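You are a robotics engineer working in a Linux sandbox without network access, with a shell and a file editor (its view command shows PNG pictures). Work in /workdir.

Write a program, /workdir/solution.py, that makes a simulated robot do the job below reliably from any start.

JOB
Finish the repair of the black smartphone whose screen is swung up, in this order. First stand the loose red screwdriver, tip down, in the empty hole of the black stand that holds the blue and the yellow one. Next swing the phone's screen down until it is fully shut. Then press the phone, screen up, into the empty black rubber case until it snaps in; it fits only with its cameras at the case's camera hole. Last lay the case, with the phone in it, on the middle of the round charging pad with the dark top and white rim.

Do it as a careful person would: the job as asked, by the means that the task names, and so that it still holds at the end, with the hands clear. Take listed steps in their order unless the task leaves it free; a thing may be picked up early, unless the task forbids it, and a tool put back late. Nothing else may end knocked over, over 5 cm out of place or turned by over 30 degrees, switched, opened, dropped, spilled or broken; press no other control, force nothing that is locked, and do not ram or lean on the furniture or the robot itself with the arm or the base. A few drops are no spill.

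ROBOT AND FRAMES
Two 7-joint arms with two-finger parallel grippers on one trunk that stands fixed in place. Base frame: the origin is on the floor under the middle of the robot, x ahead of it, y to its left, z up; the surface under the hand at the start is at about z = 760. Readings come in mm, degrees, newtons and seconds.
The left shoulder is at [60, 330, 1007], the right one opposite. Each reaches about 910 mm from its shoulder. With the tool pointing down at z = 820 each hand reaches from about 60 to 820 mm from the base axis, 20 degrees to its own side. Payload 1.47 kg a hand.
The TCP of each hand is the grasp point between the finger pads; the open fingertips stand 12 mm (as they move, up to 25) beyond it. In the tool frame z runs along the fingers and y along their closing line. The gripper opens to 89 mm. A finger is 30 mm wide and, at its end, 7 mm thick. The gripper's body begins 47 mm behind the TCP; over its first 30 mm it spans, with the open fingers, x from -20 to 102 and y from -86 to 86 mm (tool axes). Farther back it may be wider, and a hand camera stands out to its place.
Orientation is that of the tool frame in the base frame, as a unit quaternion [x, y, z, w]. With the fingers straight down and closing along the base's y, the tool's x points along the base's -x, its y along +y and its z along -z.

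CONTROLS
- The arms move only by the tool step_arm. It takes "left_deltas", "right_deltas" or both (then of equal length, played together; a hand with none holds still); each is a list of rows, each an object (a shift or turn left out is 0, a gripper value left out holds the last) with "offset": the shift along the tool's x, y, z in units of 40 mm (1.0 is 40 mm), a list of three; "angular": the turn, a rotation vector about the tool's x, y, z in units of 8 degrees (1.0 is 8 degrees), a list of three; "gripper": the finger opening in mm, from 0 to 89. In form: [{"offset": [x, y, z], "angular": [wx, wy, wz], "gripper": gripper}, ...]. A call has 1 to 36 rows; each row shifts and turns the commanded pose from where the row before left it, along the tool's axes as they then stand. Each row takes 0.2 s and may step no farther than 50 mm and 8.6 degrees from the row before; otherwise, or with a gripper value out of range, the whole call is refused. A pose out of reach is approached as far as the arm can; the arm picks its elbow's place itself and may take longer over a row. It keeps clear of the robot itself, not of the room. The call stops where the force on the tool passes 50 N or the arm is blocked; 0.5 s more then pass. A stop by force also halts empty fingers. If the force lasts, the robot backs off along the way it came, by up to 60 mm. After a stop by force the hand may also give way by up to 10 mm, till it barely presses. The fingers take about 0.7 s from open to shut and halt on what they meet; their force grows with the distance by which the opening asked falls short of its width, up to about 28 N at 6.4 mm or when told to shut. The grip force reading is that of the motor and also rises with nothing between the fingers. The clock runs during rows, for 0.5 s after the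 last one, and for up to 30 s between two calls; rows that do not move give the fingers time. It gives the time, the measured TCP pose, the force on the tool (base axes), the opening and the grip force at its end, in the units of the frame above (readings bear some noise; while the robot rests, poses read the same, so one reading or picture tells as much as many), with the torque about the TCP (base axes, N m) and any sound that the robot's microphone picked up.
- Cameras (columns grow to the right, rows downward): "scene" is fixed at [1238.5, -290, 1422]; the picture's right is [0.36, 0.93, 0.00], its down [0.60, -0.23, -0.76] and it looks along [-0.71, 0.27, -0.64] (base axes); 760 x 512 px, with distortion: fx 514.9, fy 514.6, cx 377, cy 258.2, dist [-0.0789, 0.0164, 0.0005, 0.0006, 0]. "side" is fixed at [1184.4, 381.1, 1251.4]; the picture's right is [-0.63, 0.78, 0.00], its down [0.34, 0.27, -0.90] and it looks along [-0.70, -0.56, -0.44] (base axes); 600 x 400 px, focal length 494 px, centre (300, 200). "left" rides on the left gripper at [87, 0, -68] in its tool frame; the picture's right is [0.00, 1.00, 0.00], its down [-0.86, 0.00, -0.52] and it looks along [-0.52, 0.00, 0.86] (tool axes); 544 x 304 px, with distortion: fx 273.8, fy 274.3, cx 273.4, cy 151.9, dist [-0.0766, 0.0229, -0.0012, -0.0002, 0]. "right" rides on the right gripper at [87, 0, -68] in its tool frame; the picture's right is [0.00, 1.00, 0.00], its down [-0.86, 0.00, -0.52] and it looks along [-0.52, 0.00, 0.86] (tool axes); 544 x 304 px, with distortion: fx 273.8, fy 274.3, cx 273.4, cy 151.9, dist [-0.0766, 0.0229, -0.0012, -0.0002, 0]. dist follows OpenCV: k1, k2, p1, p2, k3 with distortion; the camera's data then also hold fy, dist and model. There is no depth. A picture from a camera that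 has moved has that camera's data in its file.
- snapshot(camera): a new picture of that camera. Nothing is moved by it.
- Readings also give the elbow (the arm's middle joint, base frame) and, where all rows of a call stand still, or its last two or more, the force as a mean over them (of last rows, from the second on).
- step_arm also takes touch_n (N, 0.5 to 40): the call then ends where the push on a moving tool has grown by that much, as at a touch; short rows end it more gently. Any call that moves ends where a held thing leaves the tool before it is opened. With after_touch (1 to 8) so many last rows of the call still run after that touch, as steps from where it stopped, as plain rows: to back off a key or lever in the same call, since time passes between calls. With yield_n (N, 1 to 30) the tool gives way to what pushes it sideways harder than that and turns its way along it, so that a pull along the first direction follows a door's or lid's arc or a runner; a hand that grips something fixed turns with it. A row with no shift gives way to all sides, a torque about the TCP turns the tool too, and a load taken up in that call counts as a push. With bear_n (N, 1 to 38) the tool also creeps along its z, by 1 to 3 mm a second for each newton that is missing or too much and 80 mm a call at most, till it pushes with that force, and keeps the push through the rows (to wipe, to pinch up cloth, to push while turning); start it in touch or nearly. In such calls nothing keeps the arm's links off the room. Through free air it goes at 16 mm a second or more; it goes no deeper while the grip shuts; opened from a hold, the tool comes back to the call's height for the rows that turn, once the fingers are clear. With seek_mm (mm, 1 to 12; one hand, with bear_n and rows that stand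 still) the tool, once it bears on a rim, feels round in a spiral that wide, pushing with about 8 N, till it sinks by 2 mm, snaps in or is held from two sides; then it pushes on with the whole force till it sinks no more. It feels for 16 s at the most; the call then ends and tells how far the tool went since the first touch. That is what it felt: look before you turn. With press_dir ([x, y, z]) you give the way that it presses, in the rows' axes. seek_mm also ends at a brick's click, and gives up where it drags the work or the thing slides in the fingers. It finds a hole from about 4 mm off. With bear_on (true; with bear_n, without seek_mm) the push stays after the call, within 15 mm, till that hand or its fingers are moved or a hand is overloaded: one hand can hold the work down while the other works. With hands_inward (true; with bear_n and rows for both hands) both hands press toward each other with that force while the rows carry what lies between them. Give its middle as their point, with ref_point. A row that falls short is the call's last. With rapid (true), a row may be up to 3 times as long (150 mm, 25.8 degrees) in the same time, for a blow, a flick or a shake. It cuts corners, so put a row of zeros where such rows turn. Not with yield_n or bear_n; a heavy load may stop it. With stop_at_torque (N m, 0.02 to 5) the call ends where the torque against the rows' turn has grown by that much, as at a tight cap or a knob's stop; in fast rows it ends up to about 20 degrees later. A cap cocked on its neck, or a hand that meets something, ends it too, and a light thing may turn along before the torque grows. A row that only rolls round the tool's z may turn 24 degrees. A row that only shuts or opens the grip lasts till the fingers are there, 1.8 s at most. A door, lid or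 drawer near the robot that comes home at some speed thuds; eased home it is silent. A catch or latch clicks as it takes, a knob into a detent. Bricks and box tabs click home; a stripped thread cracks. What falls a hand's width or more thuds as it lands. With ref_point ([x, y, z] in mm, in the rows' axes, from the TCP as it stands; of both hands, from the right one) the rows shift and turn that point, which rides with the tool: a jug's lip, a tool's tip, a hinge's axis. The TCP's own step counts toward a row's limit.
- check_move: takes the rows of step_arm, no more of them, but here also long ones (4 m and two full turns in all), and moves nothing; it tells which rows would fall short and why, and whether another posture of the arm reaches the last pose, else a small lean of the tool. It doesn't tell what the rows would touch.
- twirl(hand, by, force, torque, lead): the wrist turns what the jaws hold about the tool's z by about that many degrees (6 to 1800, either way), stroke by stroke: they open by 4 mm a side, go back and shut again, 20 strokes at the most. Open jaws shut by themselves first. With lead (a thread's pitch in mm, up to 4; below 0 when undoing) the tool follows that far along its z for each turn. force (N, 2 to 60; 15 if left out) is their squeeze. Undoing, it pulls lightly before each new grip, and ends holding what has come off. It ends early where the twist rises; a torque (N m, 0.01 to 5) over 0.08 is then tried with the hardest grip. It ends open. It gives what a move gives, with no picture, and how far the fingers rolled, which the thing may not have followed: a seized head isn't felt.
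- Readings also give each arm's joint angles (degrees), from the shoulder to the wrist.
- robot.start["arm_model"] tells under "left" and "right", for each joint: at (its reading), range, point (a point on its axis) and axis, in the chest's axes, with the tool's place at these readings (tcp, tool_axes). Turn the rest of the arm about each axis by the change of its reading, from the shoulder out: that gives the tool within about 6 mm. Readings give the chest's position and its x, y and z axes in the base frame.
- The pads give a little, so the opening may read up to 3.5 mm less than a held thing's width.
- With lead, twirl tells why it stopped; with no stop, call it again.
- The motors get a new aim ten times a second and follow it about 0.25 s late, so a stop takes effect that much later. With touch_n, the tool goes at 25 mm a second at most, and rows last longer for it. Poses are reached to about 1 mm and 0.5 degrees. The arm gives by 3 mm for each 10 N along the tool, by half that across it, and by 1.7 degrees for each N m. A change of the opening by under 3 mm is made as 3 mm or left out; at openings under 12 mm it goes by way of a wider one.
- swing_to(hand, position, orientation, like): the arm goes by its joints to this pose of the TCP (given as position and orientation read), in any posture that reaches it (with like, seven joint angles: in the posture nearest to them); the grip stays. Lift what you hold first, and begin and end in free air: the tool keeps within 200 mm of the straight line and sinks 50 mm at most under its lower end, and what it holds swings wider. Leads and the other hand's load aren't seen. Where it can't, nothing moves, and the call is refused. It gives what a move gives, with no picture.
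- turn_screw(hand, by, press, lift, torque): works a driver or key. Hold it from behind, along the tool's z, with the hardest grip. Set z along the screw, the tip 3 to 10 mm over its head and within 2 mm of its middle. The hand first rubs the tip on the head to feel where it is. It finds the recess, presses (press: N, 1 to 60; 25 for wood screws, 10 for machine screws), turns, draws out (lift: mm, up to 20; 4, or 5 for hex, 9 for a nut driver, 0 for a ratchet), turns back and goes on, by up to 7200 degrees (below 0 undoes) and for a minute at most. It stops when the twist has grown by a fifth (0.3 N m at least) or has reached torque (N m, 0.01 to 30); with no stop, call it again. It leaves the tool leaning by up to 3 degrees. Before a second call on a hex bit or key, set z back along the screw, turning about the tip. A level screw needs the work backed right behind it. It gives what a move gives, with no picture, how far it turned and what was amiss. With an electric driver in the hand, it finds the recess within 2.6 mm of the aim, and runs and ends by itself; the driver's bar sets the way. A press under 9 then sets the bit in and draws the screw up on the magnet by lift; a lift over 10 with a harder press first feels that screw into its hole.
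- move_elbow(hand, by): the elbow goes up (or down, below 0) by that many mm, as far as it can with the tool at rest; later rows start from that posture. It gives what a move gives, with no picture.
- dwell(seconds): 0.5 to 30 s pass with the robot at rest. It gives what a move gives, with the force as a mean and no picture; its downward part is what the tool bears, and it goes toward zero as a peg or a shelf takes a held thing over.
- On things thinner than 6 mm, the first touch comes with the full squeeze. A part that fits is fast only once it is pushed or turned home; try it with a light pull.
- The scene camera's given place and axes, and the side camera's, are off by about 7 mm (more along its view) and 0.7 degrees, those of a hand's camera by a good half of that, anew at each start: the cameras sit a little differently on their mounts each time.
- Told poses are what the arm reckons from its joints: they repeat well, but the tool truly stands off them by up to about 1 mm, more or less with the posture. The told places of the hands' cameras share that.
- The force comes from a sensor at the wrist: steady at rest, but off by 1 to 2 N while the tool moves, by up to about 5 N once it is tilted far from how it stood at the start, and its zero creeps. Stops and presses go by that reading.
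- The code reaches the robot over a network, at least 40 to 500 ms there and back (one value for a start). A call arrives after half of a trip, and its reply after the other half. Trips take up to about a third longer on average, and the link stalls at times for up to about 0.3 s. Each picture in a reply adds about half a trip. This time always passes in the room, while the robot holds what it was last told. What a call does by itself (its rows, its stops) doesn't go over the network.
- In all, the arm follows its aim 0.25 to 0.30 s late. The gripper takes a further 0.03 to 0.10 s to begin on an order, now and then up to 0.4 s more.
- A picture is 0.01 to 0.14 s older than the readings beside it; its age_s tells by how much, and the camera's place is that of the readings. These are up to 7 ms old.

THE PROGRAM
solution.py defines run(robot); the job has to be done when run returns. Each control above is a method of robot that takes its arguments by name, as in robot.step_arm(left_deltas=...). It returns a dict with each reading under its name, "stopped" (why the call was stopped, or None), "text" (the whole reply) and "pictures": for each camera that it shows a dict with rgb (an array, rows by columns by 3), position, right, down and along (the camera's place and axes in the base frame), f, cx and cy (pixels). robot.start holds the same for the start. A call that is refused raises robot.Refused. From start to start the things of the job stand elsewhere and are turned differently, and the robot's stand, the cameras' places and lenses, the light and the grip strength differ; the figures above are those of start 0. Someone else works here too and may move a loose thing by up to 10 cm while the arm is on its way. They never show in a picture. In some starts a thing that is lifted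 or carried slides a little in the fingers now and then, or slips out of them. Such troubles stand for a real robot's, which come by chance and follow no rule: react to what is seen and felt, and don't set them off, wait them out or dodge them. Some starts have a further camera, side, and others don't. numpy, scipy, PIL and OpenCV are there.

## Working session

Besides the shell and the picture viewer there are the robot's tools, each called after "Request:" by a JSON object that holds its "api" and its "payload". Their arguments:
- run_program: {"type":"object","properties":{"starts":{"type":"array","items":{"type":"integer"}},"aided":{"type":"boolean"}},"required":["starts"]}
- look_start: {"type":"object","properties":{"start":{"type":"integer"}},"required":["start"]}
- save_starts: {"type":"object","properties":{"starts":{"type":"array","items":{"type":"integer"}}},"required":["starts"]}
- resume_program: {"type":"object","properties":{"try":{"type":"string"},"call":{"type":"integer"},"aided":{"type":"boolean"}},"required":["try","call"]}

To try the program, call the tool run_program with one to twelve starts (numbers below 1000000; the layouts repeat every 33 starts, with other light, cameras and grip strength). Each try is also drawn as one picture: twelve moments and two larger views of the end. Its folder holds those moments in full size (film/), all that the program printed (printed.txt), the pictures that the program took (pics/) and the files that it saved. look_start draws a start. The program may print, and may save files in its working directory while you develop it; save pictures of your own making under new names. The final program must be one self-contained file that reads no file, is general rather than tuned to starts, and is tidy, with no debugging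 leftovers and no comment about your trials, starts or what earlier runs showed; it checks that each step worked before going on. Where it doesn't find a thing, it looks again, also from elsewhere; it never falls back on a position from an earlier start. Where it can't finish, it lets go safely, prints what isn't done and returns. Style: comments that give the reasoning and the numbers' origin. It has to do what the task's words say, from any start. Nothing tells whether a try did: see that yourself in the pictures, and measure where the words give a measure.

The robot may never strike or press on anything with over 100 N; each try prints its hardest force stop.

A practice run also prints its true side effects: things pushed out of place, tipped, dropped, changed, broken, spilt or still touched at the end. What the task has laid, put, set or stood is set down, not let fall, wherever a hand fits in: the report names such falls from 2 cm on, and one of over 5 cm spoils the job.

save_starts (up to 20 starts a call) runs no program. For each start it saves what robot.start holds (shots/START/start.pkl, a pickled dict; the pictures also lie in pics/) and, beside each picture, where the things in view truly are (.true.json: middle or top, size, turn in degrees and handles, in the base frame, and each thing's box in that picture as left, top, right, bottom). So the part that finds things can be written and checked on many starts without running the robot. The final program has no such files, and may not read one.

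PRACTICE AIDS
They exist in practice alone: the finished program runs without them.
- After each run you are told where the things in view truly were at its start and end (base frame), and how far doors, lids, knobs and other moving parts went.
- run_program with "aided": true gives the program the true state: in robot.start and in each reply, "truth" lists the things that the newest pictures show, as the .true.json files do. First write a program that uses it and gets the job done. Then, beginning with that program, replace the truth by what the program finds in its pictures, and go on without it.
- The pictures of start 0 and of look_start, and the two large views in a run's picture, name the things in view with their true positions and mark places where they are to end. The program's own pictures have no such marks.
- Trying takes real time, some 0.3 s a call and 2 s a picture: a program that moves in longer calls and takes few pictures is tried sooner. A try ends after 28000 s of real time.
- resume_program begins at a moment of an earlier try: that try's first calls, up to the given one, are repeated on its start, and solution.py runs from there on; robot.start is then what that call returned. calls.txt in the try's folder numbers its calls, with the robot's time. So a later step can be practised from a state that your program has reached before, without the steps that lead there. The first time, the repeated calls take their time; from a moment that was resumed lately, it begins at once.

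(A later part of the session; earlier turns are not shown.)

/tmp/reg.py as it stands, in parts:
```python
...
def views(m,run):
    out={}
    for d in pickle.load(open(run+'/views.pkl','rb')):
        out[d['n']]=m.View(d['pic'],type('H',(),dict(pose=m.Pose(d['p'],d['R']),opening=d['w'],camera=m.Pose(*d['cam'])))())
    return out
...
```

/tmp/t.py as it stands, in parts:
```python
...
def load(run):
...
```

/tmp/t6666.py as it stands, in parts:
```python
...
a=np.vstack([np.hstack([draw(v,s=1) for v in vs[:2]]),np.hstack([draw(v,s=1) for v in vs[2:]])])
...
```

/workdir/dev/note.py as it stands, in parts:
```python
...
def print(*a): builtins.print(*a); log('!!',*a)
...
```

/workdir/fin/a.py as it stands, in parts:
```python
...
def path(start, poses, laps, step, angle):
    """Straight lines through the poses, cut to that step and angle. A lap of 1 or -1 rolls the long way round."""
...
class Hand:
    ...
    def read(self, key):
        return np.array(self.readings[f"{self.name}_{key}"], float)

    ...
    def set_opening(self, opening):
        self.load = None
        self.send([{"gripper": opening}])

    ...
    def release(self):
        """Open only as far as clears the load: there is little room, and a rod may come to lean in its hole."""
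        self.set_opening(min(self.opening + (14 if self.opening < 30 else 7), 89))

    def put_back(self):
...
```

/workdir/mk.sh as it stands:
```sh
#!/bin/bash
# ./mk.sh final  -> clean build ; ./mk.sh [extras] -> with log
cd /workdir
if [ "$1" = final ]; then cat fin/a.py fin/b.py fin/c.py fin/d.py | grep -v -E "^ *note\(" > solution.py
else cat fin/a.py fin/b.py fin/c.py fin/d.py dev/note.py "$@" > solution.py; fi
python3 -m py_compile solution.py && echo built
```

Request:
{"api": "resume_program", "payload": {"try": "055_start4", "call": 78, "aided": true}}

```text
start 4: the program ran to its end; ended at 213 s after 15 calls; force stops 0; side effects: none; picture: runs/057_start4/film.png
truly, at the start (base frame, mm): red precision screwdriver middle [573.0, 205.0, 766.0], turned -135.0 degrees; front driver stand hole top [404.0, -178.0, 764.0], turned -135.0 degrees; phone screen middle [530.0, 52.0, 804.0], turned to 95.0 degrees (shut 0.0, open 115.0); black phone case middle [320.0, -49.0, 765.0], turned -43.0 degrees; charging pad top [605.0, -217.0, 770.0], turned 164.0 degrees; wireless charging pad cord middle [552.0, -253.0, 783.0]; wireless charging pad plug middle [601.0, -346.0, 772.0], turned -135.0 degrees; yellow precision screwdriver middle [447.0, -218.0, 819.0], turned -135.0 degrees; wireless charging pad middle [605.0, -217.0, 765.0], turned 164.0 degrees; blue precision screwdriver middle [428.0, -198.0, 819.0], turned -135.0 degrees; clear zip bag middle [529.0, -163.0, 765.0], its own corners [[481.0, -110.0, 775.0], [458.0, -180.0, 767.0], [576.0, -217.0, 761.0], [599.0, -147.0, 762.0]], 100% lying open; grey earpiece flex middle [561.0, -150.0, 762.0], turned -135.0 degrees; grey loudspeaker middle [509.0, -155.0, 763.0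], turned -135.0 degrees; small chip card middle [581.0, -137.0, 762.0], turned -135.0 degrees; black sub board middle [544.0, -133.0, 762.0], turned -135.0 degrees; black driver stand middle [424.0, -198.0, 781.0], turned -135.0 degrees
truly, at the end (base frame, mm): red precision screwdriver middle [401.0, -178.0, 819.0], turned 96.0 degrees; front driver stand hole top [405.0, -178.0, 764.0], turned -135.0 degrees; phone screen middle [530.0, 52.0, 804.0], turned to 95.0 degrees (shut 0.0, open 115.0); black phone case middle [320.0, -49.0, 765.0], turned -43.0 degrees; charging pad top [605.0, -217.0, 770.0], turned 164.0 degrees; blue precision screwdriver middle [428.0, -198.0, 819.0], turned -135.0 degrees; yellow precision screwdriver middle [447.0, -218.0, 819.0], turned -135.0 degrees; black driver stand middle [424.0, -198.0, 781.0], turned -135.0 degrees; black speaker module middle [490.0, -87.0, 772.0], turned 163.0 degrees; red phone battery middle [486.0, -84.0, 768.0], turned -139.0 degrees; opened phone middle [493.0, -92.0, 767.0], turned -139.0 degrees; flat screen pouch middle [494.0, -91.0, 762.0], turned -134.0 degrees; grey loudspeaker middle [509.0, -155.0, 763.0], turned -135.0 degrees; clear zip bag middle [529.0, -163.0, 765.0], its own corners [[481.0, -110.0, 775.0], [458.0, -180.0, 767.0], [576.0, -217.0, 761.0], [599.0, -147.0, 762.0]], 100% lying open; black sub board middle [544.0, -133.0, 762.0], turned -135.0 degrees; grey earpiece flex middle [561.0, -150.0, 762.0], turned -135.0 degrees
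truly, parts that move: phone screen turns from 0 (shut) to 115 (open) degrees: 95 at the start, 95 to 95 on the way, 95 at the end
```

```bash
cd /workdir && grep -v posture runs/057*/log.txt
```

```text
t199 #1 start [405.0, -177.0, 819.0] 1 [ 382.8 -169.2  846.1] 9.8 [-0.8  0.7  0.5]
t199 #1 {'name': 'red precision screwdriver', 'centre': [405.0, -177.0, 819.0], 'size': [12.0, 12.0, 110.0], 'yaw': 93.0, 'tilt': 1, 'foot_top_z': [764.0, 874.0]} {'name': 'black driver stand', 'centre': [424.0, -198.0, 781.0], 'size': [44.0, 90.0, 42.0], 'yaw': -135.0, 'tilt': 0, 'foot_top_z': [760.0, 802.0]}
t201 #3 5 [401.0, -178.0, 819.0] 5 [ 382.8 -169.1  846. ] 14.8 [-0.6  1.1  0.3]
t203 #5 waited [401.0, -178.0, 819.0] 5 [ 382.8 -169.1  846. ] 14.8 [-0.8  0.8  0.5]
t205 #7 8 [401.0, -178.0, 819.0] 6 [ 382.7 -169.1  845.9] 17.6 [-0.4  0.8  0.6]
t207 #9 11 [401.0, -178.0, 819.0] 6 [ 382.7 -169.1  846. ] 20.7 [-0.4  0.9  0.5]
t209 #11 14 [401.0, -178.0, 819.0] 6 [ 382.7 -169.1  846. ] 23.8 [-0.4  0.9  0.7]
t210 #13 24 [401.0, -178.0, 819.0] 6 [ 362.9 -160.9  857.8] 23.8 [-0.5  1.2  0.2]
t212 #15 70 [401.0, -178.0, 819.0] 6 [ 325.  -148.5  881. ] 23.8 [-0.2  0.6  0.6]
```

```bash
cd /workdir && python3 - <<'EOF'
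p='fin/a.py'; s=open(p).read()
old='''        """Open only as far as clears the load: there is little room, and a rod may come to lean in its hole."""
        self.set_opening(min(self.opening + (14 if self.opening < 30 else 7), 89))
'''
new='''        """Open only as far as clears the load, since there is little room.

        A rod is let go by degrees. So it comes to lean in its hole gently, where a free fall would kick its tip aside.
        """
        for more in (5, 3, 6) if self.opening < 30 else (7,):
            self.set_opening(min(self.opening + more, 89))
'''
assert old in s
s=s.replace(old,new); open(p,'w').write(s)
EOF
cat dev/x_first.py; ./mk.sh dev/x_first.py; grep -l "" runs/05[0-5]*/printed.txt | head -3; ls runs/055_start4; for d in runs/04[5-9]* runs/05[0-5]*; do python3 - $d <<'EOF'
import sys,pickle,os
d=sys.argv[1]
if os.path.exists(d+'/views.pkl'):
    V=pickle.load(open(d+'/views.pkl','rb'))
    if V:
        t=V[-1]['truth'].get('red precision screwdriver')
        if t and t['centre'][2]>810: print(d[5:],t['tilt'],end='; ')
EOF
done
```

```text
del STEPS[1:]
built
runs/050_start50/printed.txt
runs/050_start51/printed.txt
runs/050_start69/printed.txt
calls.txt
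film
film.png
log.txt
pics
printed.txt
solution.py
views.pkl
049_start129 0; 049_start36 4; 049_start54 8; 049_start61 4; 049_start65 8; 049_start81 4; 049_start87 2; 050_start36 3; 050_start48 8; 050_start50 3; 050_start51 15; 050_start69 3; 050_start81 6; 053_start21 2; 053_start48 11; 053_start50 3; 053_start51 15; 053_start61 3; 053_start69 13; 054_start100 3; 054_start102 7; 054_start114 4; 054_start51 1; 054_start83 4; 054_start84 4; 054_start94 15; 054_start99 13; 055_start100 3; 055_start102 7; 055_start4 15; 055_start8 5; 055_start83 2; 055_start84 2; 055_start94 4; 055_start99 4; 
```

Request:
{"api": "run_program", "payload": {"starts": [4,51,69,48,94,99,54,65], "aided": true}}

```text
start 4: the program ran to its end; ended at 247 s after 96 calls; force stops 0; side effects: none; picture: runs/058_start4/film.png
truly, at the start (base frame, mm): red precision screwdriver middle [573.0, 205.0, 766.0], turned -135.0 degrees; front driver stand hole top [404.0, -178.0, 764.0], turned -135.0 degrees; phone screen middle [530.0, 52.0, 804.0], turned to 95.0 degrees (shut 0.0, open 115.0); black phone case middle [320.0, -49.0, 765.0], turned -43.0 degrees; charging pad top [605.0, -217.0, 770.0], turned 164.0 degrees; wireless charging pad cord middle [552.0, -253.0, 783.0]; wireless charging pad plug middle [601.0, -346.0, 772.0], turned -135.0 degrees; yellow precision screwdriver middle [447.0, -218.0, 819.0], turned -135.0 degrees; wireless charging pad middle [605.0, -217.0, 765.0], turned 164.0 degrees; blue precision screwdriver middle [428.0, -198.0, 819.0], turned -135.0 degrees; clear zip bag middle [529.0, -163.0, 765.0], its own corners [[481.0, -110.0, 775.0], [458.0, -180.0, 767.0], [576.0, -217.0, 761.0], [599.0, -147.0, 762.0]], 100% lying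 open; grey earpiece flex middle [561.0, -150.0, 762.0], turned -135.0 degrees; grey loudspeaker middle [509.0, -155.0, 763.0], turned -135.0 degrees; small chip card middle [581.0, -137.0, 762.0], turned -135.0 degrees; black sub board middle [544.0, -133.0, 762.0], turned -135.0 degrees; black driver stand middle [424.0, -198.0, 781.0], turned -135.0 degrees
truly, at the end (base frame, mm): red precision screwdriver middle [399.0, -177.0, 818.0], turned 77.0 degrees; front driver stand hole top [405.0, -178.0, 764.0], turned -135.0 degrees; phone screen middle [530.0, 52.0, 804.0], turned to 95.0 degrees (shut 0.0, open 115.0); black phone case middle [320.0, -49.0, 765.0], turned -43.0 degrees; charging pad top [605.0, -217.0, 770.0], turned 164.0 degrees; yellow precision screwdriver middle [447.0, -218.0, 819.0], turned -135.0 degrees; blue precision screwdriver middle [428.0, -198.0, 819.0], turned -135.0 degrees; black driver stand middle [424.0, -198.0, 781.0], turned -135.0 degrees; wireless charging pad plug middle [601.0, -346.0, 772.0], turned -135.0 degrees; wireless charging pad cord middle [552.0, -253.0, 783.0]
truly, parts that move: phone screen turns from 0 (shut) to 115 (open) degrees: 95 at the start, 95 to 95 on the way, 95 at the end; screen connector turns from 0 (shut) to 45 (open) degrees: 0 at the start, 0 to 0 on the way, 0 at the end; battery connector turns from 0 (shut) to 45 (open) degrees: 0 at the start, 0 to 0 on the way, 0 at the end; right mouse button slides from 0 (shut) to 1 (open) mm: -0 at the start, -0 to -0 on the way, -0 at the end; left mouse button slides from 0 (shut) to 1 (open) mm: -0 at the start, -0 to -0 on the way, -0 at the end; mouse wheel turns from 0 (shut) to 360 (open) degrees: -0 at the start, -0 to -0 on the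 way, -0 at the end
Trying to stand the red screwdriver in its hole: the red screwdriver slipped out of the fingers.

start 51: the program ran to its end; ended at 181 s after 71 calls; force stops 0; side effects: none; picture: runs/058_start51/film.png
truly, at the start (base frame, mm): red precision screwdriver middle [260.0, 600.0, 766.0], turned -90.0 degrees; front driver stand hole top [412.0, 210.0, 764.0], turned -90.0 degrees; phone screen middle [338.0, 461.0, 804.0], turned to 95.0 degrees (shut 0.0, open 115.0); black phone case middle [237.0, 288.0, 765.0], turned -86.0 degrees; charging pad top [578.0, 273.0, 770.0], turned 169.0 degrees; square processor chip middle [25.0, 830.0, 763.0], turned -82.0 degrees; tiny power chip middle [0.0, 818.0, 763.0], turned -36.0 degrees; black memory chip middle [4.0, 852.0, 763.0], turned -59.0 degrees; yellow precision screwdriver middle [470.0, 212.0, 819.0], turned -90.0 degrees; blue precision screwdriver middle [442.0, 212.0, 819.0], turned -90.0 degrees; yellow oil bottle cap middle [168.0, 935.0, 828.0], turned -90.0 degrees; blue repaired board middle [10.0, 900.0, 764.0], turned -78.0 degrees; salmon soldering mat middle [-52.0, 875.0, 761.0], turned -90.0 degrees; left mouse button middle [271.0, 801.0, 781.0], slid to -0.0 (shut 0.0, open 1.0); black computer mouse middle [274.0, 773.0, 777.0], turned -112.0 degrees; yellow oil bottle middle [168.0, 935.0, 786.0], turned -90.0 degrees
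truly, at the end (base frame, mm): red precision screwdriver middle [415.0, 212.0, 819.0], turned 115.0 degrees; front driver stand hole top [412.0, 210.0, 764.0], turned -90.0 degrees; phone screen middle [338.0, 461.0, 804.0], turned to 95.0 degrees (shut 0.0, open 115.0); black phone case middle [237.0, 288.0, 765.0], turned -86.0 degrees; charging pad top [578.0, 273.0, 770.0], turned 169.0 degrees; phone power key middle [340.0, 489.0, 763.0], slid to -0.0 (shut 0.0, open 1.0); masking tape piece middle [438.0, 502.0, 777.0], turned -90.0 degrees; black smartphone middle [300.0, 466.0, 763.0], turned -98.0 degrees; masking tape piece middle [451.0, 498.0, 777.0], turned -90.0 degrees; black phone battery middle [292.0, 465.0, 763.0], turned -98.0 degrees; masking tape piece middle [438.0, 524.0, 777.0], turned -90.0 degrees; taped screen pouch middle [439.0, 510.0, 773.0], turned -89.0 degrees; navy screen pouch middle [430.0, 514.0, 766.0], turned -88.0 degrees; silver bubble pouch middle [414.0, 513.0, 761.0], turned -88.0 degrees; black speaker module middle [408.0, 335.0, 772.0], turned -152.0 degrees; red phone battery middle [403.0, 334.0, 768.0], turned -94.0 degrees
truly, parts that move: phone screen turns from 0 (shut) to 115 (open) degrees: 95 at the start, 95 to 95 on the way, 95 at the end; left mouse button slides from 0 (shut) to 1 (open) mm: -0 at the start, -0 to -0 on the way, -0 at the end; battery connector turns from 0 (shut) to 45 (open) degrees: 0 at the start, 0 to 0 on the way, 0 at the end; screen connector turns from 0 (shut) to 45 (open) degrees: 0 at the start, 0 to 0 on the way, 0 at the end; case side button slides from 0 (shut) to 1 (open) mm: -0 at the start, -0 to -0 on the way, -0 at the end; right mouse button slides from 0 (shut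) to 1 (open) mm: -0 at the start, -0 to -0 on the way, -0 at the end; mouse wheel turns from 0 (shut) to 360 (open) degrees: -0 at the start, -0 to -0 on the way, -0 at the end; phone power key slides from 0 (shut) to 1 (open) mm: -0 at the start, -0 to -0 on the way, -0 at the end

start 69: the program ran to its end; ended at 175 s after 71 calls; force stops 0; side effects: none; picture: runs/058_start69/film.png
truly, at the start (base frame, mm): red precision screwdriver middle [310.0, 550.0, 766.0], turned -90.0 degrees; front driver stand hole top [462.0, 160.0, 764.0], turned -90.0 degrees; phone screen middle [388.0, 411.0, 804.0], turned to 95.0 degrees (shut 0.0, open 115.0); black phone case middle [350.0, 205.0, 765.0], turned -83.0 degrees; charging pad top [627.0, 225.0, 770.0], turned 177.0 degrees; yellow precision screwdriver middle [520.0, 162.0, 819.0], turned -90.0 degrees; blue precision screwdriver middle [492.0, 162.0, 819.0], turned -90.0 degrees; tiny power chip middle [50.0, 768.0, 763.0], turned -36.0 degrees; black driver stand middle [490.0, 160.0, 781.0], turned -90.0 degrees; square processor chip middle [75.0, 780.0, 763.0], turned -82.0 degrees; black memory chip middle [54.0, 802.0, 763.0], turned -59.0 degrees; blue repaired board middle [60.0, 850.0, 764.0], turned -78.0 degrees; salmon soldering mat middle [-2.0, 825.0, 761.0], turned -90.0 degrees; wireless charging pad cord middle [619.0, 211.0, 791.0]; yellow oil bottle cap middle [218.0, 885.0, 828.0], turned -90.0 degrees; cut shield lid middle [50.0, 890.0, 763.0], turned -13.0 degrees
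truly, at the end (base frame, mm): red precision screwdriver middle [467.0, 165.0, 817.0], turned 98.0 degrees; front driver stand hole top [462.0, 160.0, 764.0], turned -90.0 degrees; phone screen middle [388.0, 411.0, 804.0], turned to 95.0 degrees (shut 0.0, open 115.0); black phone case middle [350.0, 205.0, 765.0], turned -83.0 degrees; charging pad top [627.0, 225.0, 770.0], turned 177.0 degrees; screen connector middle [370.0, 422.0, 764.0], turned to 0.0 degrees (shut 0.0, open 45.0); black phone battery middle [342.0, 415.0, 763.0], turned -98.0 degrees; phone power key middle [389.0, 439.0, 763.0], slid to -0.0 (shut 0.0, open 1.0); black smartphone middle [350.0, 417.0, 763.0], turned -98.0 degrees; battery connector middle [367.0, 400.0, 764.0], turned to 0.0 degrees (shut 0.0, open 45.0); masking tape piece middle [488.0, 452.0, 777.0], turned -90.0 degrees; masking tape piece middle [488.0, 474.0, 777.0], turned -90.0 degrees; taped screen pouch middle [489.0, 460.0, 773.0], turned -89.0 degrees; masking tape piece middle [501.0, 448.0, 777.0], turned -90.0 degrees; silver bubble pouch middle [464.0, 464.0, 761.0], turned -88.0 degrees; navy screen pouch middle [480.0, 465.0, 766.0], turned -88.0 degrees
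truly, parts that move: phone screen turns from 0 (shut) to 115 (open) degrees: 95 at the start, 95 to 95 on the way, 95 at the end; battery connector turns from 0 (shut) to 45 (open) degrees: 0 at the start, 0 to 0 on the way, 0 at the end; screen connector turns from 0 (shut) to 45 (open) degrees: 0 at the start, 0 to 0 on the way, 0 at the end; case side button slides from 0 (shut) to 1 (open) mm: -0 at the start, -0 to -0 on the way, -0 at the end; right mouse button slides from 0 (shut) to 1 (open) mm: -0 at the start, -0 to -0 on the way, -0 at the end; left mouse button slides from 0 (shut) to 1 (open) mm: -0 at the start, -0 to -0 on the way, -0 at the end; mouse wheel turns from 0 (shut) to 360 (open) degrees: -0 at the start, -0 to -0 on the way, -0 at the end; phone power key slides from 0 (shut) to 1 (open) mm: -0 at the start, -0 to -0 on the way, -0 at the end
Trying to stand the red screwdriver in its hole: the red screwdriver slipped out of the fingers.

start 48: the program ran to its end; ended at 442 s after 237 calls; force stops 0; side effects: none; picture: runs/058_start48/film.png
truly, at the start (base frame, mm): red precision screwdriver middle [310.0, 350.0, 766.0], turned -90.0 degrees; front driver stand hole top [462.0, -40.0, 764.0], turned -90.0 degrees; phone screen middle [388.0, 211.0, 804.0], turned to 95.0 degrees (shut 0.0, open 115.0); black phone case middle [298.0, 9.0, 765.0], turned -72.0 degrees; charging pad top [632.0, 70.0, 770.0], turned 174.0 degrees; blue precision screwdriver middle [492.0, -38.0, 819.0], turned -90.0 degrees; yellow precision screwdriver middle [520.0, -38.0, 819.0], turned -90.0 degrees; black driver stand middle [490.0, -40.0, 781.0], turned -90.0 degrees; black speaker module middle [458.0, 85.0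, 772.0], turned -152.0 degrees; grey loudspeaker middle [519.0, 50.0, 763.0], turned -90.0 degrees; red phone battery middle [453.0, 84.0, 768.0], turned -94.0 degrees; opened phone middle [463.0, 83.0, 767.0], turned -94.0 degrees; clear zip bag middle [540.0, 57.0, 765.0], its own corners [[469.0, 61.0, 775.0], [502.0, -4.0, 767.0], [612.0, 53.0, 761.0], [578.0, 118.0, 763.0]], 100% lying open; flat screen pouch middle [463.0, 84.0, 762.0], turned -89.0 degrees; black sub board middle [529.0, 90.0, 762.0], turned -90.0 degrees; wireless charging pad cord middle [626.0, 31.0, 785.0]
truly, at the end (base frame, mm): red precision screwdriver middle [461.0, -38.0, 819.0], turned 73.0 degrees; front driver stand hole top [462.0, -40.0, 764.0], turned -90.0 degrees; phone screen middle [388.0, 211.0, 804.0], turned to 95.0 degrees (shut 0.0, open 115.0); black phone case middle [298.0, 9.0, 765.0], turned -72.0 degrees; charging pad top [632.0, 70.0, 770.0], turned 174.0 degrees; right mouse button middle [348.0, 540.0, 780.0], slid to -0.0 (shut 0.0, open 1.0); black computer mouse middle [324.0, 523.0, 777.0], turned -112.0 degrees; left mouse button middle [321.0, 551.0, 781.0], slid to -0.0 (shut 0.0, open 1.0); microscope head middle [438.0, 741.0, 972.0], slid to -0.0 (shut 0.0, open 50.0); mouse wheel middle [335.0, 550.0, 778.0], turned to -0.0 degrees (shut 0.0, open 360.0); patterned cloth scrap middle [319.0, 500.0, 760.0], its own corners [[305.0, 575.0, 760.0], [251.0, 464.0, 760.0], [334.0, 424.0, 760.0], [388.0, 535.0, 760.0]], 100% lying open; black card tray middle [482.0, 414.0, 772.0], turned -19.0 degrees; stripped phone chassis middle [479.0, 456.0, 769.0], turned -88.0 degrees; green main board middle [489.0, 462.0, 772.0], turned -110.0 degrees; white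 paper slip middle [461.0, 420.0, 760.0], its own corners [[424.0, 492.0, 760.0], [413.0, 356.0, 760.0], [497.0, 349.0, 760.0], [508.0, 485.0, 760.0]], 100% lying open; black back cover middle [470.0, 438.0, 763.0], turned -86.0 degrees
truly, parts that move: phone screen turns from 0 (shut) to 115 (open) degrees: 95 at the start, 95 to 95 on the way, 95 at the end; right mouse button slides from 0 (shut) to 1 (open) mm: -0 at the start, -0 to -0 on the way, -0 at the end; left mouse button slides from 0 (shut) to 1 (open) mm: -0 at the start, -0 to -0 on the way, -0 at the end; microscope head slides from 0 (shut) to 50 (open) mm: -0 at the start, -0 to -0 on the way, -0 at the end; mouse wheel turns from 0 (shut) to 360 (open) degrees: -0 at the start, -0 to -0 on the way, -0 at the end; battery connector turns from 0 (shut) to 45 (open) degrees: 0 at the start, 0 to 0 on the way, 0 at the end; screen connector turns from 0 (shut) to 45 (open) degrees: 0 at the start, 0 to 0 on the way, 0 at the end
Trying to stand the red screwdriver in its hole: the right arm fell short.
Trying to stand the red screwdriver in its hole: the red screwdriver slipped out of the fingers.

start 94: the program ran to its end; ended at 181 s after 71 calls; force stops 0; side effects: none; picture: runs/058_start94/film.png
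truly, at the start (base frame, mm): red precision screwdriver middle [260.0, 550.0, 766.0], turned -90.0 degrees; front driver stand hole top [412.0, 160.0, 764.0], turned -90.0 degrees; phone screen middle [338.0, 411.0, 804.0], turned to 95.0 degrees (shut 0.0, open 115.0); black phone case middle [300.0, 205.0, 765.0], turned -83.0 degrees; charging pad top [581.0, 274.0, 770.0], turned 38.0 degrees; masking tape piece middle [438.0, 452.0, 777.0], turned -90.0 degrees; masking tape piece middle [438.0, 474.0, 777.0], turned -90.0 degrees; masking tape piece middle [451.0, 448.0, 777.0], turned -90.0 degrees; taped screen pouch middle [439.0, 460.0, 773.0], turned -89.0 degrees; navy screen pouch middle [430.0, 464.0, 766.0], turned -88.0 degrees; silver bubble pouch middle [414.0, 463.0, 761.0], turned -88.0 degrees; screen connector middle [320.0, 422.0, 764.0], turned to 0.0 degrees (shut 0.0, open 45.0); battery connector middle [317.0, 400.0, 764.0], turned to 0.0 degrees (shut 0.0, open 45.0); black smartphone middle [300.0, 416.0, 763.0], turned -98.0 degrees; black phone battery middle [292.0, 415.0, 763.0], turned -98.0 degrees; yellow precision screwdriver middle [470.0, 162.0, 819.0], turned -90.0 degrees
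truly, at the end (base frame, mm): red precision screwdriver middle [415.0, 162.0, 819.0], turned 112.0 degrees; front driver stand hole top [412.0, 160.0, 764.0], turned -90.0 degrees; phone screen middle [338.0, 411.0, 804.0], turned to 95.0 degrees (shut 0.0, open 115.0); black phone case middle [300.0, 205.0, 765.0], turned -83.0 degrees; charging pad top [581.0, 274.0, 770.0], turned 38.0 degrees; masking tape piece middle [438.0, 452.0, 777.0], turned -90.0 degrees; masking tape piece middle [438.0, 474.0, 777.0], turned -90.0 degrees; phone power key middle [339.0, 439.0, 763.0], slid to -0.0 (shut 0.0, open 1.0); masking tape piece middle [451.0, 448.0, 777.0], turned -90.0 degrees; taped screen pouch middle [439.0, 460.0, 773.0], turned -89.0 degrees; black smartphone middle [300.0, 416.0, 763.0], turned -98.0 degrees; navy screen pouch middle [430.0, 464.0, 766.0], turned -88.0 degrees; black phone battery middle [292.0, 415.0, 763.0], turned -98.0 degrees; silver bubble pouch middle [414.0, 463.0, 761.0], turned -88.0 degrees; brown flex cable middle [470.0, 357.0, 762.0], turned -90.0 degrees; silver cable clip middle [481.0, 362.0, 762.0], turned -90.0 degrees
truly, parts that move: phone screen turns from 0 (shut) to 115 (open) degrees: 95 at the start, 95 to 95 on the way, 95 at the end; screen connector turns from 0 (shut) to 45 (open) degrees: 0 at the start, 0 to 0 on the way, 0 at the end; battery connector turns from 0 (shut) to 45 (open) degrees: 0 at the start, 0 to 0 on the way, 0 at the end; case side button slides from 0 (shut) to 1 (open) mm: -0 at the start, -0 to -0 on the way, -0 at the end; right mouse button slides from 0 (shut) to 1 (open) mm: -0 at the start, -0 to -0 on the way, -0 at the end; left mouse button slides from 0 (shut) to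 1 (open) mm: -0 at the start, -0 to -0 on the way, -0 at the end; mouse wheel turns from 0 (shut) to 360 (open) degrees: -0 at the start, -0 to -0 on the way, -0 at the end; phone power key slides from 0 (shut) to 1 (open) mm: -0 at the start, -0 to -0 on the way, -0 at the end

start 99: the program ran to its end; ended at 184 s after 68 calls; force stops 0; side effects: none; picture: runs/058_start99/film.png
truly, at the start (base frame, mm): red precision screwdriver middle [643.0, 205.0, 766.0], turned -135.0 degrees; front driver stand hole top [475.0, -178.0, 764.0], turned -135.0 degrees; phone screen middle [600.0, 52.0, 804.0], turned to 95.0 degrees (shut 0.0, open 115.0); black phone case middle [418.0, -40.0, 765.0], turned -94.0 degrees; charging pad top [676.0, -218.0, 770.0], turned 144.0 degrees; blue precision screwdriver middle [498.0, -198.0, 819.0], turned -135.0 degrees; yellow precision screwdriver middle [518.0, -218.0, 819.0], turned -135.0 degrees; black driver stand middle [495.0, -198.0, 781.0], turned -135.0 degrees; black phone battery middle [570.0, 87.0, 763.0], turned -143.0 degrees; black smartphone middle [577.0, 82.0, 763.0], turned -143.0 degrees; black speaker module middle [560.0, -87.0, 772.0], turned 163.0 degrees; battery connector middle [578.0, 59.0, 764.0], turned to 0.0 degrees (shut 0.0, open 45.0); red phone battery middle [557.0, -84.0, 768.0], turned -139.0 degrees; screen connector middle [595.0, 72.0, 764.0], turned to 0.0 degrees (shut 0.0, open 45.0); opened phone middle [564.0, -92.0, 767.0], turned -139.0 degrees; flat screen pouch middle [564.0, -91.0, 762.0], turned -134.0 degrees
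truly, at the end (base frame, mm): red precision screwdriver middle [476.0, -182.0, 819.0], turned 0.0 degrees; front driver stand hole top [475.0, -178.0, 764.0], turned -135.0 degrees; phone screen middle [600.0, 52.0, 804.0], turned to 95.0 degrees (shut 0.0, open 115.0); black phone case middle [418.0, -40.0, 765.0], turned -94.0 degrees; charging pad top [676.0, -218.0, 770.0], turned 144.0 degrees; yellow precision screwdriver middle [518.0, -218.0, 819.0], turned -135.0 degrees; blue precision screwdriver middle [498.0, -198.0, 819.0], turned -135.0 degrees; black driver stand middle [495.0, -198.0, 781.0], turned -135.0 degrees; square processor chip middle [640.0, 534.0, 763.0], turned -127.0 degrees
truly, parts that move: phone screen turns from 0 (shut) to 115 (open) degrees: 95 at the start, 95 to 95 on the way, 95 at the end; battery connector turns from 0 (shut) to 45 (open) degrees: 0 at the start, 0 to 0 on the way, 0 at the end; screen connector turns from 0 (shut) to 45 (open) degrees: 0 at the start, 0 to 0 on the way, 0 at the end; case side button slides from 0 (shut) to 1 (open) mm: -0 at the start, -0 to -0 on the way, -0 at the end; right mouse button slides from 0 (shut) to 1 (open) mm: -0 at the start, -0 to -0 on the way, -0 at the end; left mouse button slides from 0 (shut) to 1 (open) mm: -0 at the start, -0 to -0 on the way, -0 at the end; mouse wheel turns from 0 (shut) to 360 (open) degrees: -0 at the start, -0 to -0 on the way, -0 at the end

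start 54: the program ran to its end; ended at 204 s after 71 calls; force stops 0; side effects: none; picture: runs/058_start54/film.png
truly, at the start (base frame, mm): red precision screwdriver middle [573.0, 205.0, 766.0], turned -135.0 degrees; front driver stand hole top [404.0, -178.0, 764.0], turned -135.0 degrees; phone screen middle [530.0, 52.0, 804.0], turned to 95.0 degrees (shut 0.0, open 115.0); black phone case middle [314.0, -41.0, 765.0], turned 56.0 degrees; charging pad top [603.0, -219.0, 770.0], turned 35.0 degrees; yellow precision screwdriver middle [447.0, -218.0, 819.0], turned -135.0 degrees; blue precision screwdriver middle [428.0, -198.0, 819.0], turned -135.0 degrees; black driver stand middle [424.0, -198.0, 781.0], turned -135.0 degrees; black phone battery middle [500.0, 87.0, 763.0], turned -143.0 degrees; black smartphone middle [507.0, 82.0, 763.0], turned -143.0 degrees; grey loudspeaker middle [509.0, -155.0, 763.0], turned -135.0 degrees; clear zip bag middle [531.0, -162.0, 766.0], its own corners [[484.0, -108.0, 774.0], [461.0, -178.0, 769.0], [575.0, -217.0, 760.0], [601.0, -148.0, 762.0]], 100% lying open; battery connector middle [507.0, 59.0, 764.0], turned to 0.0 degrees (shut 0.0, open 45.0); screen connector middle [524.0, 72.0, 764.0], turned to 0.0 degrees (shut 0.0, open 45.0); wireless charging pad cord middle [617.0, -255.0, 782.0]; black sub board middle [544.0, -133.0, 762.0], turned -135.0 degrees
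truly, at the end (base frame, mm): red precision screwdriver middle [408.0, -178.0, 819.0], turned 71.0 degrees; front driver stand hole top [404.0, -178.0, 764.0], turned -135.0 degrees; phone screen middle [530.0, 52.0, 804.0], turned to 95.0 degrees (shut 0.0, open 115.0); black phone case middle [314.0, -41.0, 765.0], turned 56.0 degrees; charging pad top [603.0, -219.0, 770.0], turned 35.0 degrees; yellow precision screwdriver middle [447.0, -218.0, 819.0], turned -135.0 degrees; blue precision screwdriver middle [428.0, -198.0, 819.0], turned -135.0 degrees; black driver stand middle [424.0, -198.0, 781.0], turned -135.0 degrees; wireless charging pad plug middle [601.0, -346.0, 772.0], turned -135.0 degrees; salmon soldering mat middle [546.0, 620.0, 761.0], turned -135.0 degrees
truly, parts that move: phone screen turns from 0 (shut) to 115 (open) degrees: 95 at the start, 95 to 95 on the way, 95 at the end; battery connector turns from 0 (shut) to 45 (open) degrees: 0 at the start, 0 to 0 on the way, 0 at the end; screen connector turns from 0 (shut) to 45 (open) degrees: 0 at the start, 0 to 0 on the way, 0 at the end; right mouse button slides from 0 (shut) to 1 (open) mm: -0 at the start, -0 to -0 on the way, -0 at the end; case side button slides from 0 (shut) to 1 (open) mm: -0 at the start, -0 to -0 on the way, -0 at the end

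start 65: the program ran to its end; ended at 173 s after 68 calls; force stops 0; side effects: none; picture: runs/058_start65/film.png
truly, at the start (base frame, mm): red precision screwdriver middle [608.0, 241.0, 766.0], turned -135.0 degrees; front driver stand hole top [440.0, -143.0, 764.0], turned -135.0 degrees; phone screen middle [565.0, 88.0, 804.0], turned to 95.0 degrees (shut 0.0, open 115.0); black phone case middle [385.0, 13.0, 765.0], turned 0.0 degrees; charging pad top [640.0, -182.0, 770.0], turned 180.0 degrees; blue precision screwdriver middle [463.0, -163.0, 819.0], turned -135.0 degrees; yellow precision screwdriver middle [483.0, -182.0, 819.0], turned -135.0 degrees; black driver stand middle [460.0, -163.0, 781.0], turned -135.0 degrees; black phone battery middle [535.0, 122.0, 763.0], turned -143.0 degrees; black smartphone middle [542.0, 118.0, 763.0], turned -143.0 degrees; grey loudspeaker middle [544.0, -120.0, 763.0], turned -135.0 degrees; screen connector middle [560.0, 108.0, 764.0], turned to 0.0 degrees (shut 0.0, open 45.0); battery connector middle [543.0, 94.0, 764.0], turned to 0.0 degrees (shut 0.0, open 45.0); wireless charging pad cord middle [582.0, -225.0, 784.0]; black speaker module middle [525.0, -51.0, 772.0], turned 163.0 degrees; clear zip bag middle [565.0, -128.0, 766.0], its own corners [[518.0, -74.0, 774.0], [495.0, -144.0, 768.0], [612.0, -182.0, 761.0], [634.0, -111.0, 762.0]], 100% lying open
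truly, at the end (base frame, mm): red precision screwdriver middle [440.0, -140.0, 819.0], turned 1.0 degrees; front driver stand hole top [440.0, -143.0, 764.0], turned -135.0 degrees; phone screen middle [565.0, 88.0, 804.0], turned to 95.0 degrees (shut 0.0, open 115.0); black phone case middle [385.0, 13.0, 765.0], turned 0.0 degrees; charging pad top [640.0, -182.0, 770.0], turned 180.0 degrees; yellow precision screwdriver middle [483.0, -182.0, 819.0], turned -135.0 degrees; blue precision screwdriver middle [463.0, -163.0, 819.0], turned -135.0 degrees; black driver stand middle [460.0, -163.0, 781.0], turned -135.0 degrees; wireless charging pad plug middle [636.0, -311.0, 772.0], turned -135.0 degrees; wireless charging pad cord middle [582.0, -225.0, 784.0]
truly, parts that move: phone screen turns from 0 (shut) to 115 (open) degrees: 95 at the start, 95 to 95 on the way, 95 at the end; screen connector turns from 0 (shut) to 45 (open) degrees: 0 at the start, 0 to 0 on the way, 0 at the end; battery connector turns from 0 (shut) to 45 (open) degrees: 0 at the start, 0 to 0 on the way, 0 at the end; right mouse button slides from 0 (shut) to 1 (open) mm: -0 at the start, -0 to -0 on the way, -0 at the end
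```

```bash
cd /workdir && cat > tilt.sh <<'EOF'
#!/bin/bash
for d in runs/$1*; do python3 - $d <<'PY'
import sys,pickle,os
d=sys.argv[1]
if os.path.exists(d+'/views.pkl'):
    V=pickle.load(open(d+'/views.pkl','rb'))
    if V:
        t=V[-1]['truth'].get('red precision screwdriver')
        if t: print(d[5:],t['centre'],t['tilt'])
PY
done
EOF
chmod +x tilt.sh; ./tilt.sh 058; grep -h -E "inserted|!!" runs/058*/log.txt | cut -c1-170
```

```text
058_start4 [399.0, -177.0, 818.0] 12
058_start48 [461.0, -38.0, 819.0] 3
058_start51 [415.0, 212.0, 819.0] 4
058_start54 [408.0, -178.0, 819.0] 3
058_start65 [440.0, -140.0, 819.0] 2
058_start69 [467.0, 165.0, 817.0] 15
058_start94 [415.0, 162.0, 819.0] 6
058_start99 [476.0, -182.0, 819.0] 6
t139 #45 !! Trying to stand the red screwdriver in its hole: the red screwdriver slipped out of the fingers.
t221 #84 inserted red screwdriver [ 410.3 -179.   819.9] yaw 99.3 ERR [-1.3  0.1  0.9] 109.3 tilt 2/90 [0.4 0.3 4.9] [131.  63. -77. 126. -52.  -9. -58.]
t182 #85 !! Trying to stand the red screwdriver in its hole: the right arm fell short.
t282 #149 !! Trying to stand the red screwdriver in its hole: the red screwdriver slipped out of the fingers.
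t419 #223 inserted red screwdriver [466.6 -42.1 819.7] yaw -110.7 ERR [0.1 0.5 0.7] -93.7 tilt 0/90 [-0.4  0.5  4.7] [ 12.  36.  57. 128. -96.  98. -31.]
t157 #57 inserted red screwdriver [417.6 212.4 816.8] yaw 62.7 ERR [-1.8 -1.2 -2.2] 37.7 tilt 3/90 [ 0.5 -0.2  1.8] [ 15.  -8.  34. 162. -90.  52. -28.]
t175 #59 inserted red screwdriver [ 409.6 -180.2  811. ] yaw -157.1 ERR [-0.1 -0.1 -8.1] -138.1 tilt 1/90 [ 0.1 -0.1 -4.1] [131.  64. -76. 128. -41. -10. -68.]
t151 #56 inserted red screwdriver [ 440.7 -147.8  816.4] yaw 159.4 ERR [-0.3 -0.8 -2.6] -111.6 tilt 0/90 [ 1.1 -0.3  1.4] [ 30.  24.  10. 122. 102.  41.  38.]
t153 #58 !! Trying to stand the red screwdriver in its hole: the red screwdriver slipped out of the fingers.
t157 #57 inserted red screwdriver [418.6 162.1 816.3] yaw -72.6 ERR [ 0.2 -0.4 -2.7] -97.6 tilt 0/90 [0.6 0.2 1.3] [-31. -61.  99. 162.   2.  13. -85.]
t160 #56 inserted red screwdriver [ 474.7 -184.1  816. ] yaw -174.0 ERR [ 1.7  0.9 -3. ] -84.0 tilt 2/90 [ 0.2 -0.   1. ] [ 13.  34.  32. 111.  91.  29.  44.]
```

```bash
cd /workdir; for s in 4 69 48; do echo == $s; grep -v -E "posture|guess" runs/058_start$s/log.txt | cut -c1-210 | tail -n +3 | head -70; done
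```

```text
== 4
t82 #31 recognise open phone [506.9  81.7 760. ] yaw 36.9 ERR [-0.1 -0.3 -0. ] -0.1 tilt 0/0 2 0.31
t109 #35 recognise red screwdriver [573.7 204.4 760. ] yaw 134.9 ERR [ 0.7 -0.6 -0. ] -0.1 tilt 90/-0 2 0.75
t109 #35 choose  left 3.8
t130 #40 close_in red screwdriver [572.7 204.8 760. ] yaw 134.9 ERR [-0.3 -0.2  0. ] -0.1 tilt 90/0 0.93
t132 #42 close_in red screwdriver [572.9 205.  760. ] yaw 134.8 ERR [-0.1  0.   0. ] -0.2 tilt 90/0 0.93
t139 #45    STOP stopped in row 4 (left hand): the held thing left the tool; the commanded pose is now the measured o
t139 #45 !! Trying to stand the red screwdriver in its hole: the red screwdriver slipped out of the fingers.
t154 #54 recognise screwdriver stand [ 424.5 -197.5  760. ] yaw 135.2 ERR [  0.5   0.5 -18. ] 0.2 tilt 0/0 2 0.63
t154 #54 sockets screwdriver stand [ 424.5 -197.5  760. ] yaw 135.2 ERR [  0.5   0.5 -18. ] 0.2 tilt 0/0 [[0.07000000029802322, 0.05000000074505806, 0.0], [0.46000000834465027, 0.8500000238418579, 0.50999999046
t169 #60 recognise red screwdriver [567.2 210.6 760. ] yaw 134.2 ERR [0.2 0.6 0. ] 0.2 tilt 90/0 2 0.8
t169 #60 choose  left 3.8
t188 #65 close_in red screwdriver [566.4 210.5 760. ] yaw 134.0 ERR [-0.6  0.5  0. ] 0.0 tilt 90/0 0.93
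t190 #67 close_in red screwdriver [566.9 210.9 760. ] yaw 134.3 ERR [-0.1  0.9  0. ] 0.3 tilt 90/0 0.93
t196 #72    short left_deltas left hand would fall short: row 35, 36 (row 35: the arm would meet the robot's body; short by 39.0 mm and 20.0
t196 #73    short left_deltas left hand would fall short: row 34, 35, 36 (row 34: joint 7 at its end (1 is at the shoulder); short by 3.0 mm
t196 #74 carry  6 -45 160.16 True [0, 0, 0, 0, 0, 0, 0, 0, 0, 0, 0]
t203 #76    short left_deltas left hand would fall short: row 33, 34, 35, 36 (row 33: the arm would meet the robot's body; short by 10.0 mm 
t203 #77 carry  1 0 160.16 False [0, 0, 0, 0, 0]
t210 #79 watch red screwdriver [ 409.4 -179.   875.3] yaw -64.5 ERR [-1.3  0.   0.3] -54.5 tilt 2/90 0.78 [-0.   1.4 -0. ]
t215 #82 peck red screwdriver [ 409.1 -180.   839.5] yaw 34.6 ERR [-1.5  0.1  0.6] 44.6 tilt 2/90 [0. 0.]
t221 #84 inserted red screwdriver [ 410.3 -179.   819.9] yaw 99.3 ERR [-1.3  0.1  0.9] 109.3 tilt 2/90 [0.4 0.3 4.9] [131.  63. -77. 126. -52.  -9. -58.]
t241 #95 recognise screwdriver stand [ 424.6 -196.8  760. ] yaw 135.0 ERR [  0.6   1.2 -18. ] -0.0 tilt 0/-0 2 0.54
t241 #95 sockets screwdriver stand [ 424.6 -196.8  760. ] yaw 135.0 ERR [  0.6   1.2 -18. ] -0.0 tilt 0/-0 [[0.07000000029802322, 0.2199999988079071, 1.0], [0.5, 0.8999999761581421, 0.4399999976158142], [0.9900
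t247 #96 end, real 485 s
== 69
t78 #30 recognise open phone [350.8 416.9 760. ] yaw 82.1 ERR [ 0.8 -0.1 -0. ] 0.1 tilt 0/0 2 0.27
t104 #34 recognise red screwdriver [310.5 550.9 760. ] yaw -180.0 ERR [0.5 0.9 0. ] 0.0 tilt 90/0 2 0.77
t104 #34 choose  left 4.68
t119 #36    short left_deltas left hand would fall short: row 12, 13, 14 (row 12: joint 7 at its end (1 is at the shoulder); short by 53.0 m
t122 #40 close_in red screwdriver [310.3 550.8 760. ] yaw 180.0 ERR [0.3 0.8 0. ] -0.0 tilt 90/0 0.93
t124 #42 close_in red screwdriver [310.1 550.7 760. ] yaw 179.7 ERR [0.1 0.7 0. ] -0.3 tilt 90/0 0.93
t130 #47    short left_deltas left hand would fall short: row 35, 36 (row 35: the arm would meet the robot's body; short by 54.0 mm and 30.0
t130 #48 carry  6 -45 204.94 False [0, 0, 0, 0, 0, 0, 0, 0, 0, 0]
t135 #50    short left_deltas left hand would fall short: row 32, 33, 34, 35, 36 (row 32: the arm would meet the robot's body; short by 3.0 
t135 #51 carry  1 0 204.94 False [0, 0, 0, 0, 0]
t142 #53 watch red screwdriver [468.8 163.6 865.7] yaw -51.1 ERR [-2.6 -0.9 -8.3] -84.1 tilt 4/89 0.78 [-8.8  0.7 -0. ]
t146 #56 peck red screwdriver [467.9 161.5 840.8] yaw 173.9 ERR [-3.5 -2.  -8.3] 139.9 tilt 4/90 [0. 0.]
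t153 #58    STOP stopped in row 14 (left hand): the held thing left the tool; the commanded pose is now the measured 
t153 #58 !! Trying to stand the red screwdriver in its hole: the red screwdriver slipped out of the fingers.
t169 #70 recognise screwdriver stand [490.5 160.3 760. ] yaw -0.1 ERR [  0.5   0.3 -18. ] -0.1 tilt 0/0 2 0.37
t169 #70 sockets screwdriver stand [490.5 160.3 760. ] yaw -0.1 ERR [  0.5   0.3 -18. ] -0.1 tilt 0/0 [[0.9900000095367432, 0.4000000059604645, 0.009999999776482582], [0.0, 0.8399999737739563, 0.289999991655349
t175 #71 end, real 391 s
== 48
t81 #31 recognise open phone [350.8 215.5 760. ] yaw 82.1 ERR [ 0.8 -1.5 -0. ] 0.1 tilt 0/0 2 0.27
t107 #35 recognise red screwdriver [311.1 350.  760. ] yaw 179.9 ERR [ 1.1 -0.  -0. ] -0.1 tilt 90/0 2 0.77
t107 #35 choose  left 10.23
t124 #37    short left_deltas left hand would fall short: row 1, 2, 3, 4, 5, 6, 7, 8, 9, 10, 11, 12, 13, 14, 15 (row 1: the arm would meet t
t124 #38    short left_deltas left hand would fall short: row 1, 2, 3, 4, 5, 6, 7, 8, 9, 10, 11, 12, 13, 14, 15 (row 1: the arm would meet t
t124 #38 choose  left 10.48
t125 #40    short left_deltas left hand would fall short: row 1, 2, 3, 4, 5, 6, 7, 8, 9, 10, 11, 12, 13, 14 (row 1: the arm would meet the r
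t125 #40 choose  left 11.81
t126 #42    short left_deltas left hand would fall short: row 1, 2, 3 (row 1: joint 2, 4 at its end (1 is at the shoulder); short by 33.0 mm
t126 #42 choose  left 11.91
t128 #44    short left_deltas left hand would fall short: row 1, 2, 3, 4, 5, 6, 7, 8, 9, 10, 11, 12 (row 1: the arm would meet the robot's b
t128 #44 choose  left 12.1
t129 #46    short left_deltas left hand would fall short: row 1, 2, 3, 12, 13, 14 (row 1: joint 2, 4 at its end (1 is at the shoulder); shor
t131 #47 choose  right 13.24
t134 #49    short right_deltas right hand would fall short: row 2, 3, 4, 5 (row 2: the arm would meet the other arm; short by 59.0 mm and 0.0
t138 #50 choose  left 13.56
t139 #52    short left_deltas left hand would fall short: row 1, 2, 3, 12, 13, 14 (row 1: joint 2, 4 at its end (1 is at the shoulder); shor
t141 #53 choose  right 13.61
t145 #55    short right_deltas right hand would fall short: row 2, 3 (row 2: the arm would meet the other arm; short by 59.0 mm and 0.0 degre
t145 #55 choose  right 13.74
t146 #57    short right_deltas right hand would fall short: row 2, 3, 4, 5 (row 2: the arm would meet the other arm; short by 59.0 mm and 0.0
t146 #57 choose  right 14.11
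t147 #59    short right_deltas right hand would fall short: row 2, 3 (row 2: the arm would meet the other arm; short by 59.0 mm and 0.0 degre
t151 #60 choose  left 14.36
t153 #62    short left_deltas left hand would fall short: row 1, 2, 3, 4, 5, 6, 7, 8, 9, 10, 11, 12 (row 1: the arm would meet the robot's b
t153 #63    short left_deltas left hand would fall short: row 1, 2, 3, 4, 5, 6, 7, 8, 9, 10, 11, 12, 13 (row 1: the arm would meet the robot
t155 #64 choose  right 14.74
t159 #66    short right_deltas right hand would fall short: row 2, 3, 4, 5 (row 2: the arm would meet the other arm; short by 60.0 mm and 0.0
t159 #66 choose  right 15.11
t161 #68    short right_deltas right hand would fall short: row 2, 3 (row 2: the arm would meet the other arm; short by 60.0 mm and 0.0 degre
t164 #69 choose  left 16.23
t166 #71    short left_deltas left hand would fall short: row 1, 2, 3, 4, 5, 6, 7, 8, 9, 10 (row 1: the arm would meet the robot's body; sho
t166 #72    short left_deltas left hand would fall short: row 1, 2, 3, 4, 5, 6, 7, 8, 9, 10 (row 1: the arm would meet the robot's body; sho
t166 #72 choose  left 16.35
t168 #74    short left_deltas left hand would fall short: row 1, 2, 3 (row 1: joint 2, 4 at its end (1 is at the shoulder); short by 33.0 mm
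t168 #75    short left_deltas left hand would fall short: row 1, 2, 3, 11, 12, 13, 14 (row 1: joint 2, 4 at its end (1 is at the shoulder); 
t168 #75 choose  left 16.48
t169 #77    short left_deltas left hand would fall short: row 1, 2, 3, 4, 5, 6, 7, 8, 9 (row 1: the arm would meet the robot's body; short b
t172 #78 choose  right 16.57
t179 #83 close_in red screwdriver [310.5 349.4 760. ] yaw 179.7 ERR [ 0.5 -0.6  0. ] -0.3 tilt 90/0 0.93
t182 #85 !! Trying to stand the red screwdriver in its hole: the right arm fell short.
t192 #91 recognise screwdriver stand [490.  -40.1 760. ] yaw -0.0 ERR [ -0.   -0.1 -18. ] -0.0 tilt 0/0 2 0.65
t192 #91 sockets screwdriver stand [490.  -40.1 760. ] yaw -0.0 ERR [ -0.   -0.1 -18. ] -0.0 tilt 0/0 [[0.0, 0.03999999910593033, 0.10999999940395355], [0.0, 0.8399999737739563, 0.3100000023841858], [0.0, 0.0, 
t204 #96 recognise red screwdriver [311.5 349.9 760. ] yaw -180.0 ERR [ 1.5 -0.1 -0. ] 0.0 tilt 90/-0 2 0.8
t204 #96 choose  left 10.17
t220 #98    short left_deltas left hand would fall short: row 1, 2, 3, 4, 5, 6, 7, 8, 9, 10, 11, 12, 13, 14, 15 (row 1: the arm would meet t
t220 #99    short left_deltas left hand would fall short: row 1, 2, 3, 4, 5, 6, 7, 8, 9, 10, 11, 12, 13, 14, 15 (row 1: the arm would meet t
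t220 #99 choose  left 10.47
t222 #101    short left_deltas left hand would fall short: row 1, 2, 3, 4, 5, 6, 7, 8, 9, 10, 11, 12, 13, 14 (row 1: the arm would meet the r
t222 #101 choose  left 11.76
t223 #103    short left_deltas left hand would fall short: row 1, 2, 3 (row 1: joint 2, 4 at its end (1 is at the shoulder); short by 33.0 mm
t223 #103 choose  left 11.9
t224 #105    short left_deltas left hand would fall short: row 1, 2, 3, 4, 5, 6, 7, 8, 9, 10, 11, 12 (row 1: the arm would meet the robot's b
t224 #105 choose  left 12.09
t226 #107    short left_deltas left hand would fall short: row 1, 2, 3, 12, 13, 14 (row 1: joint 2, 4 at its end (1 is at the shoulder); shor
t228 #108 choose  right 13.22
t231 #110    short right_deltas right hand would fall short: row 2, 3, 4, 5 (row 2: the arm would meet the other arm; short by 58.0 mm and 0.0
t234 #111 choose  left 13.55
t236 #113    short left_deltas left hand would fall short: row 1, 2, 3, 12, 13, 14 (row 1: joint 2, 4 at its end (1 is at the shoulder); shor
t238 #114 choose  right 13.58
t242 #116    short right_deltas right hand would fall short: row 2, 3 (row 2: the arm would meet the other arm; short by 59.0 mm and 0.0 degre
t242 #116 choose  right 13.72
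t243 #118    short right_deltas right hand would fall short: row 2, 3, 4, 5 (row 2: the arm would meet the other arm; short by 59.0 mm and 0.0
t243 #118 choose  right 14.08
t244 #120    short right_deltas right hand would fall short: row 2, 3 (row 2: the arm would meet the other arm; short by 59.0 mm and 0.0 degre
t247 #121 choose  left 14.3
t249 #123    short left_deltas left hand would fall short: row 1, 2, 3, 4, 5, 6, 7, 8, 9, 10, 11, 12 (row 1: the arm would meet the robot's b
t249 #124    short left_deltas left hand would fall short: row 1, 2, 3, 4, 5, 6, 7, 8, 9, 10, 11, 12, 13 (row 1: the arm would meet the robot
t252 #125 choose  right 14.72
t255 #127    short right_deltas right hand would fall short: row 2, 3, 4, 5 (row 2: the arm would meet the other arm; short by 60.0 mm and 0.0
```

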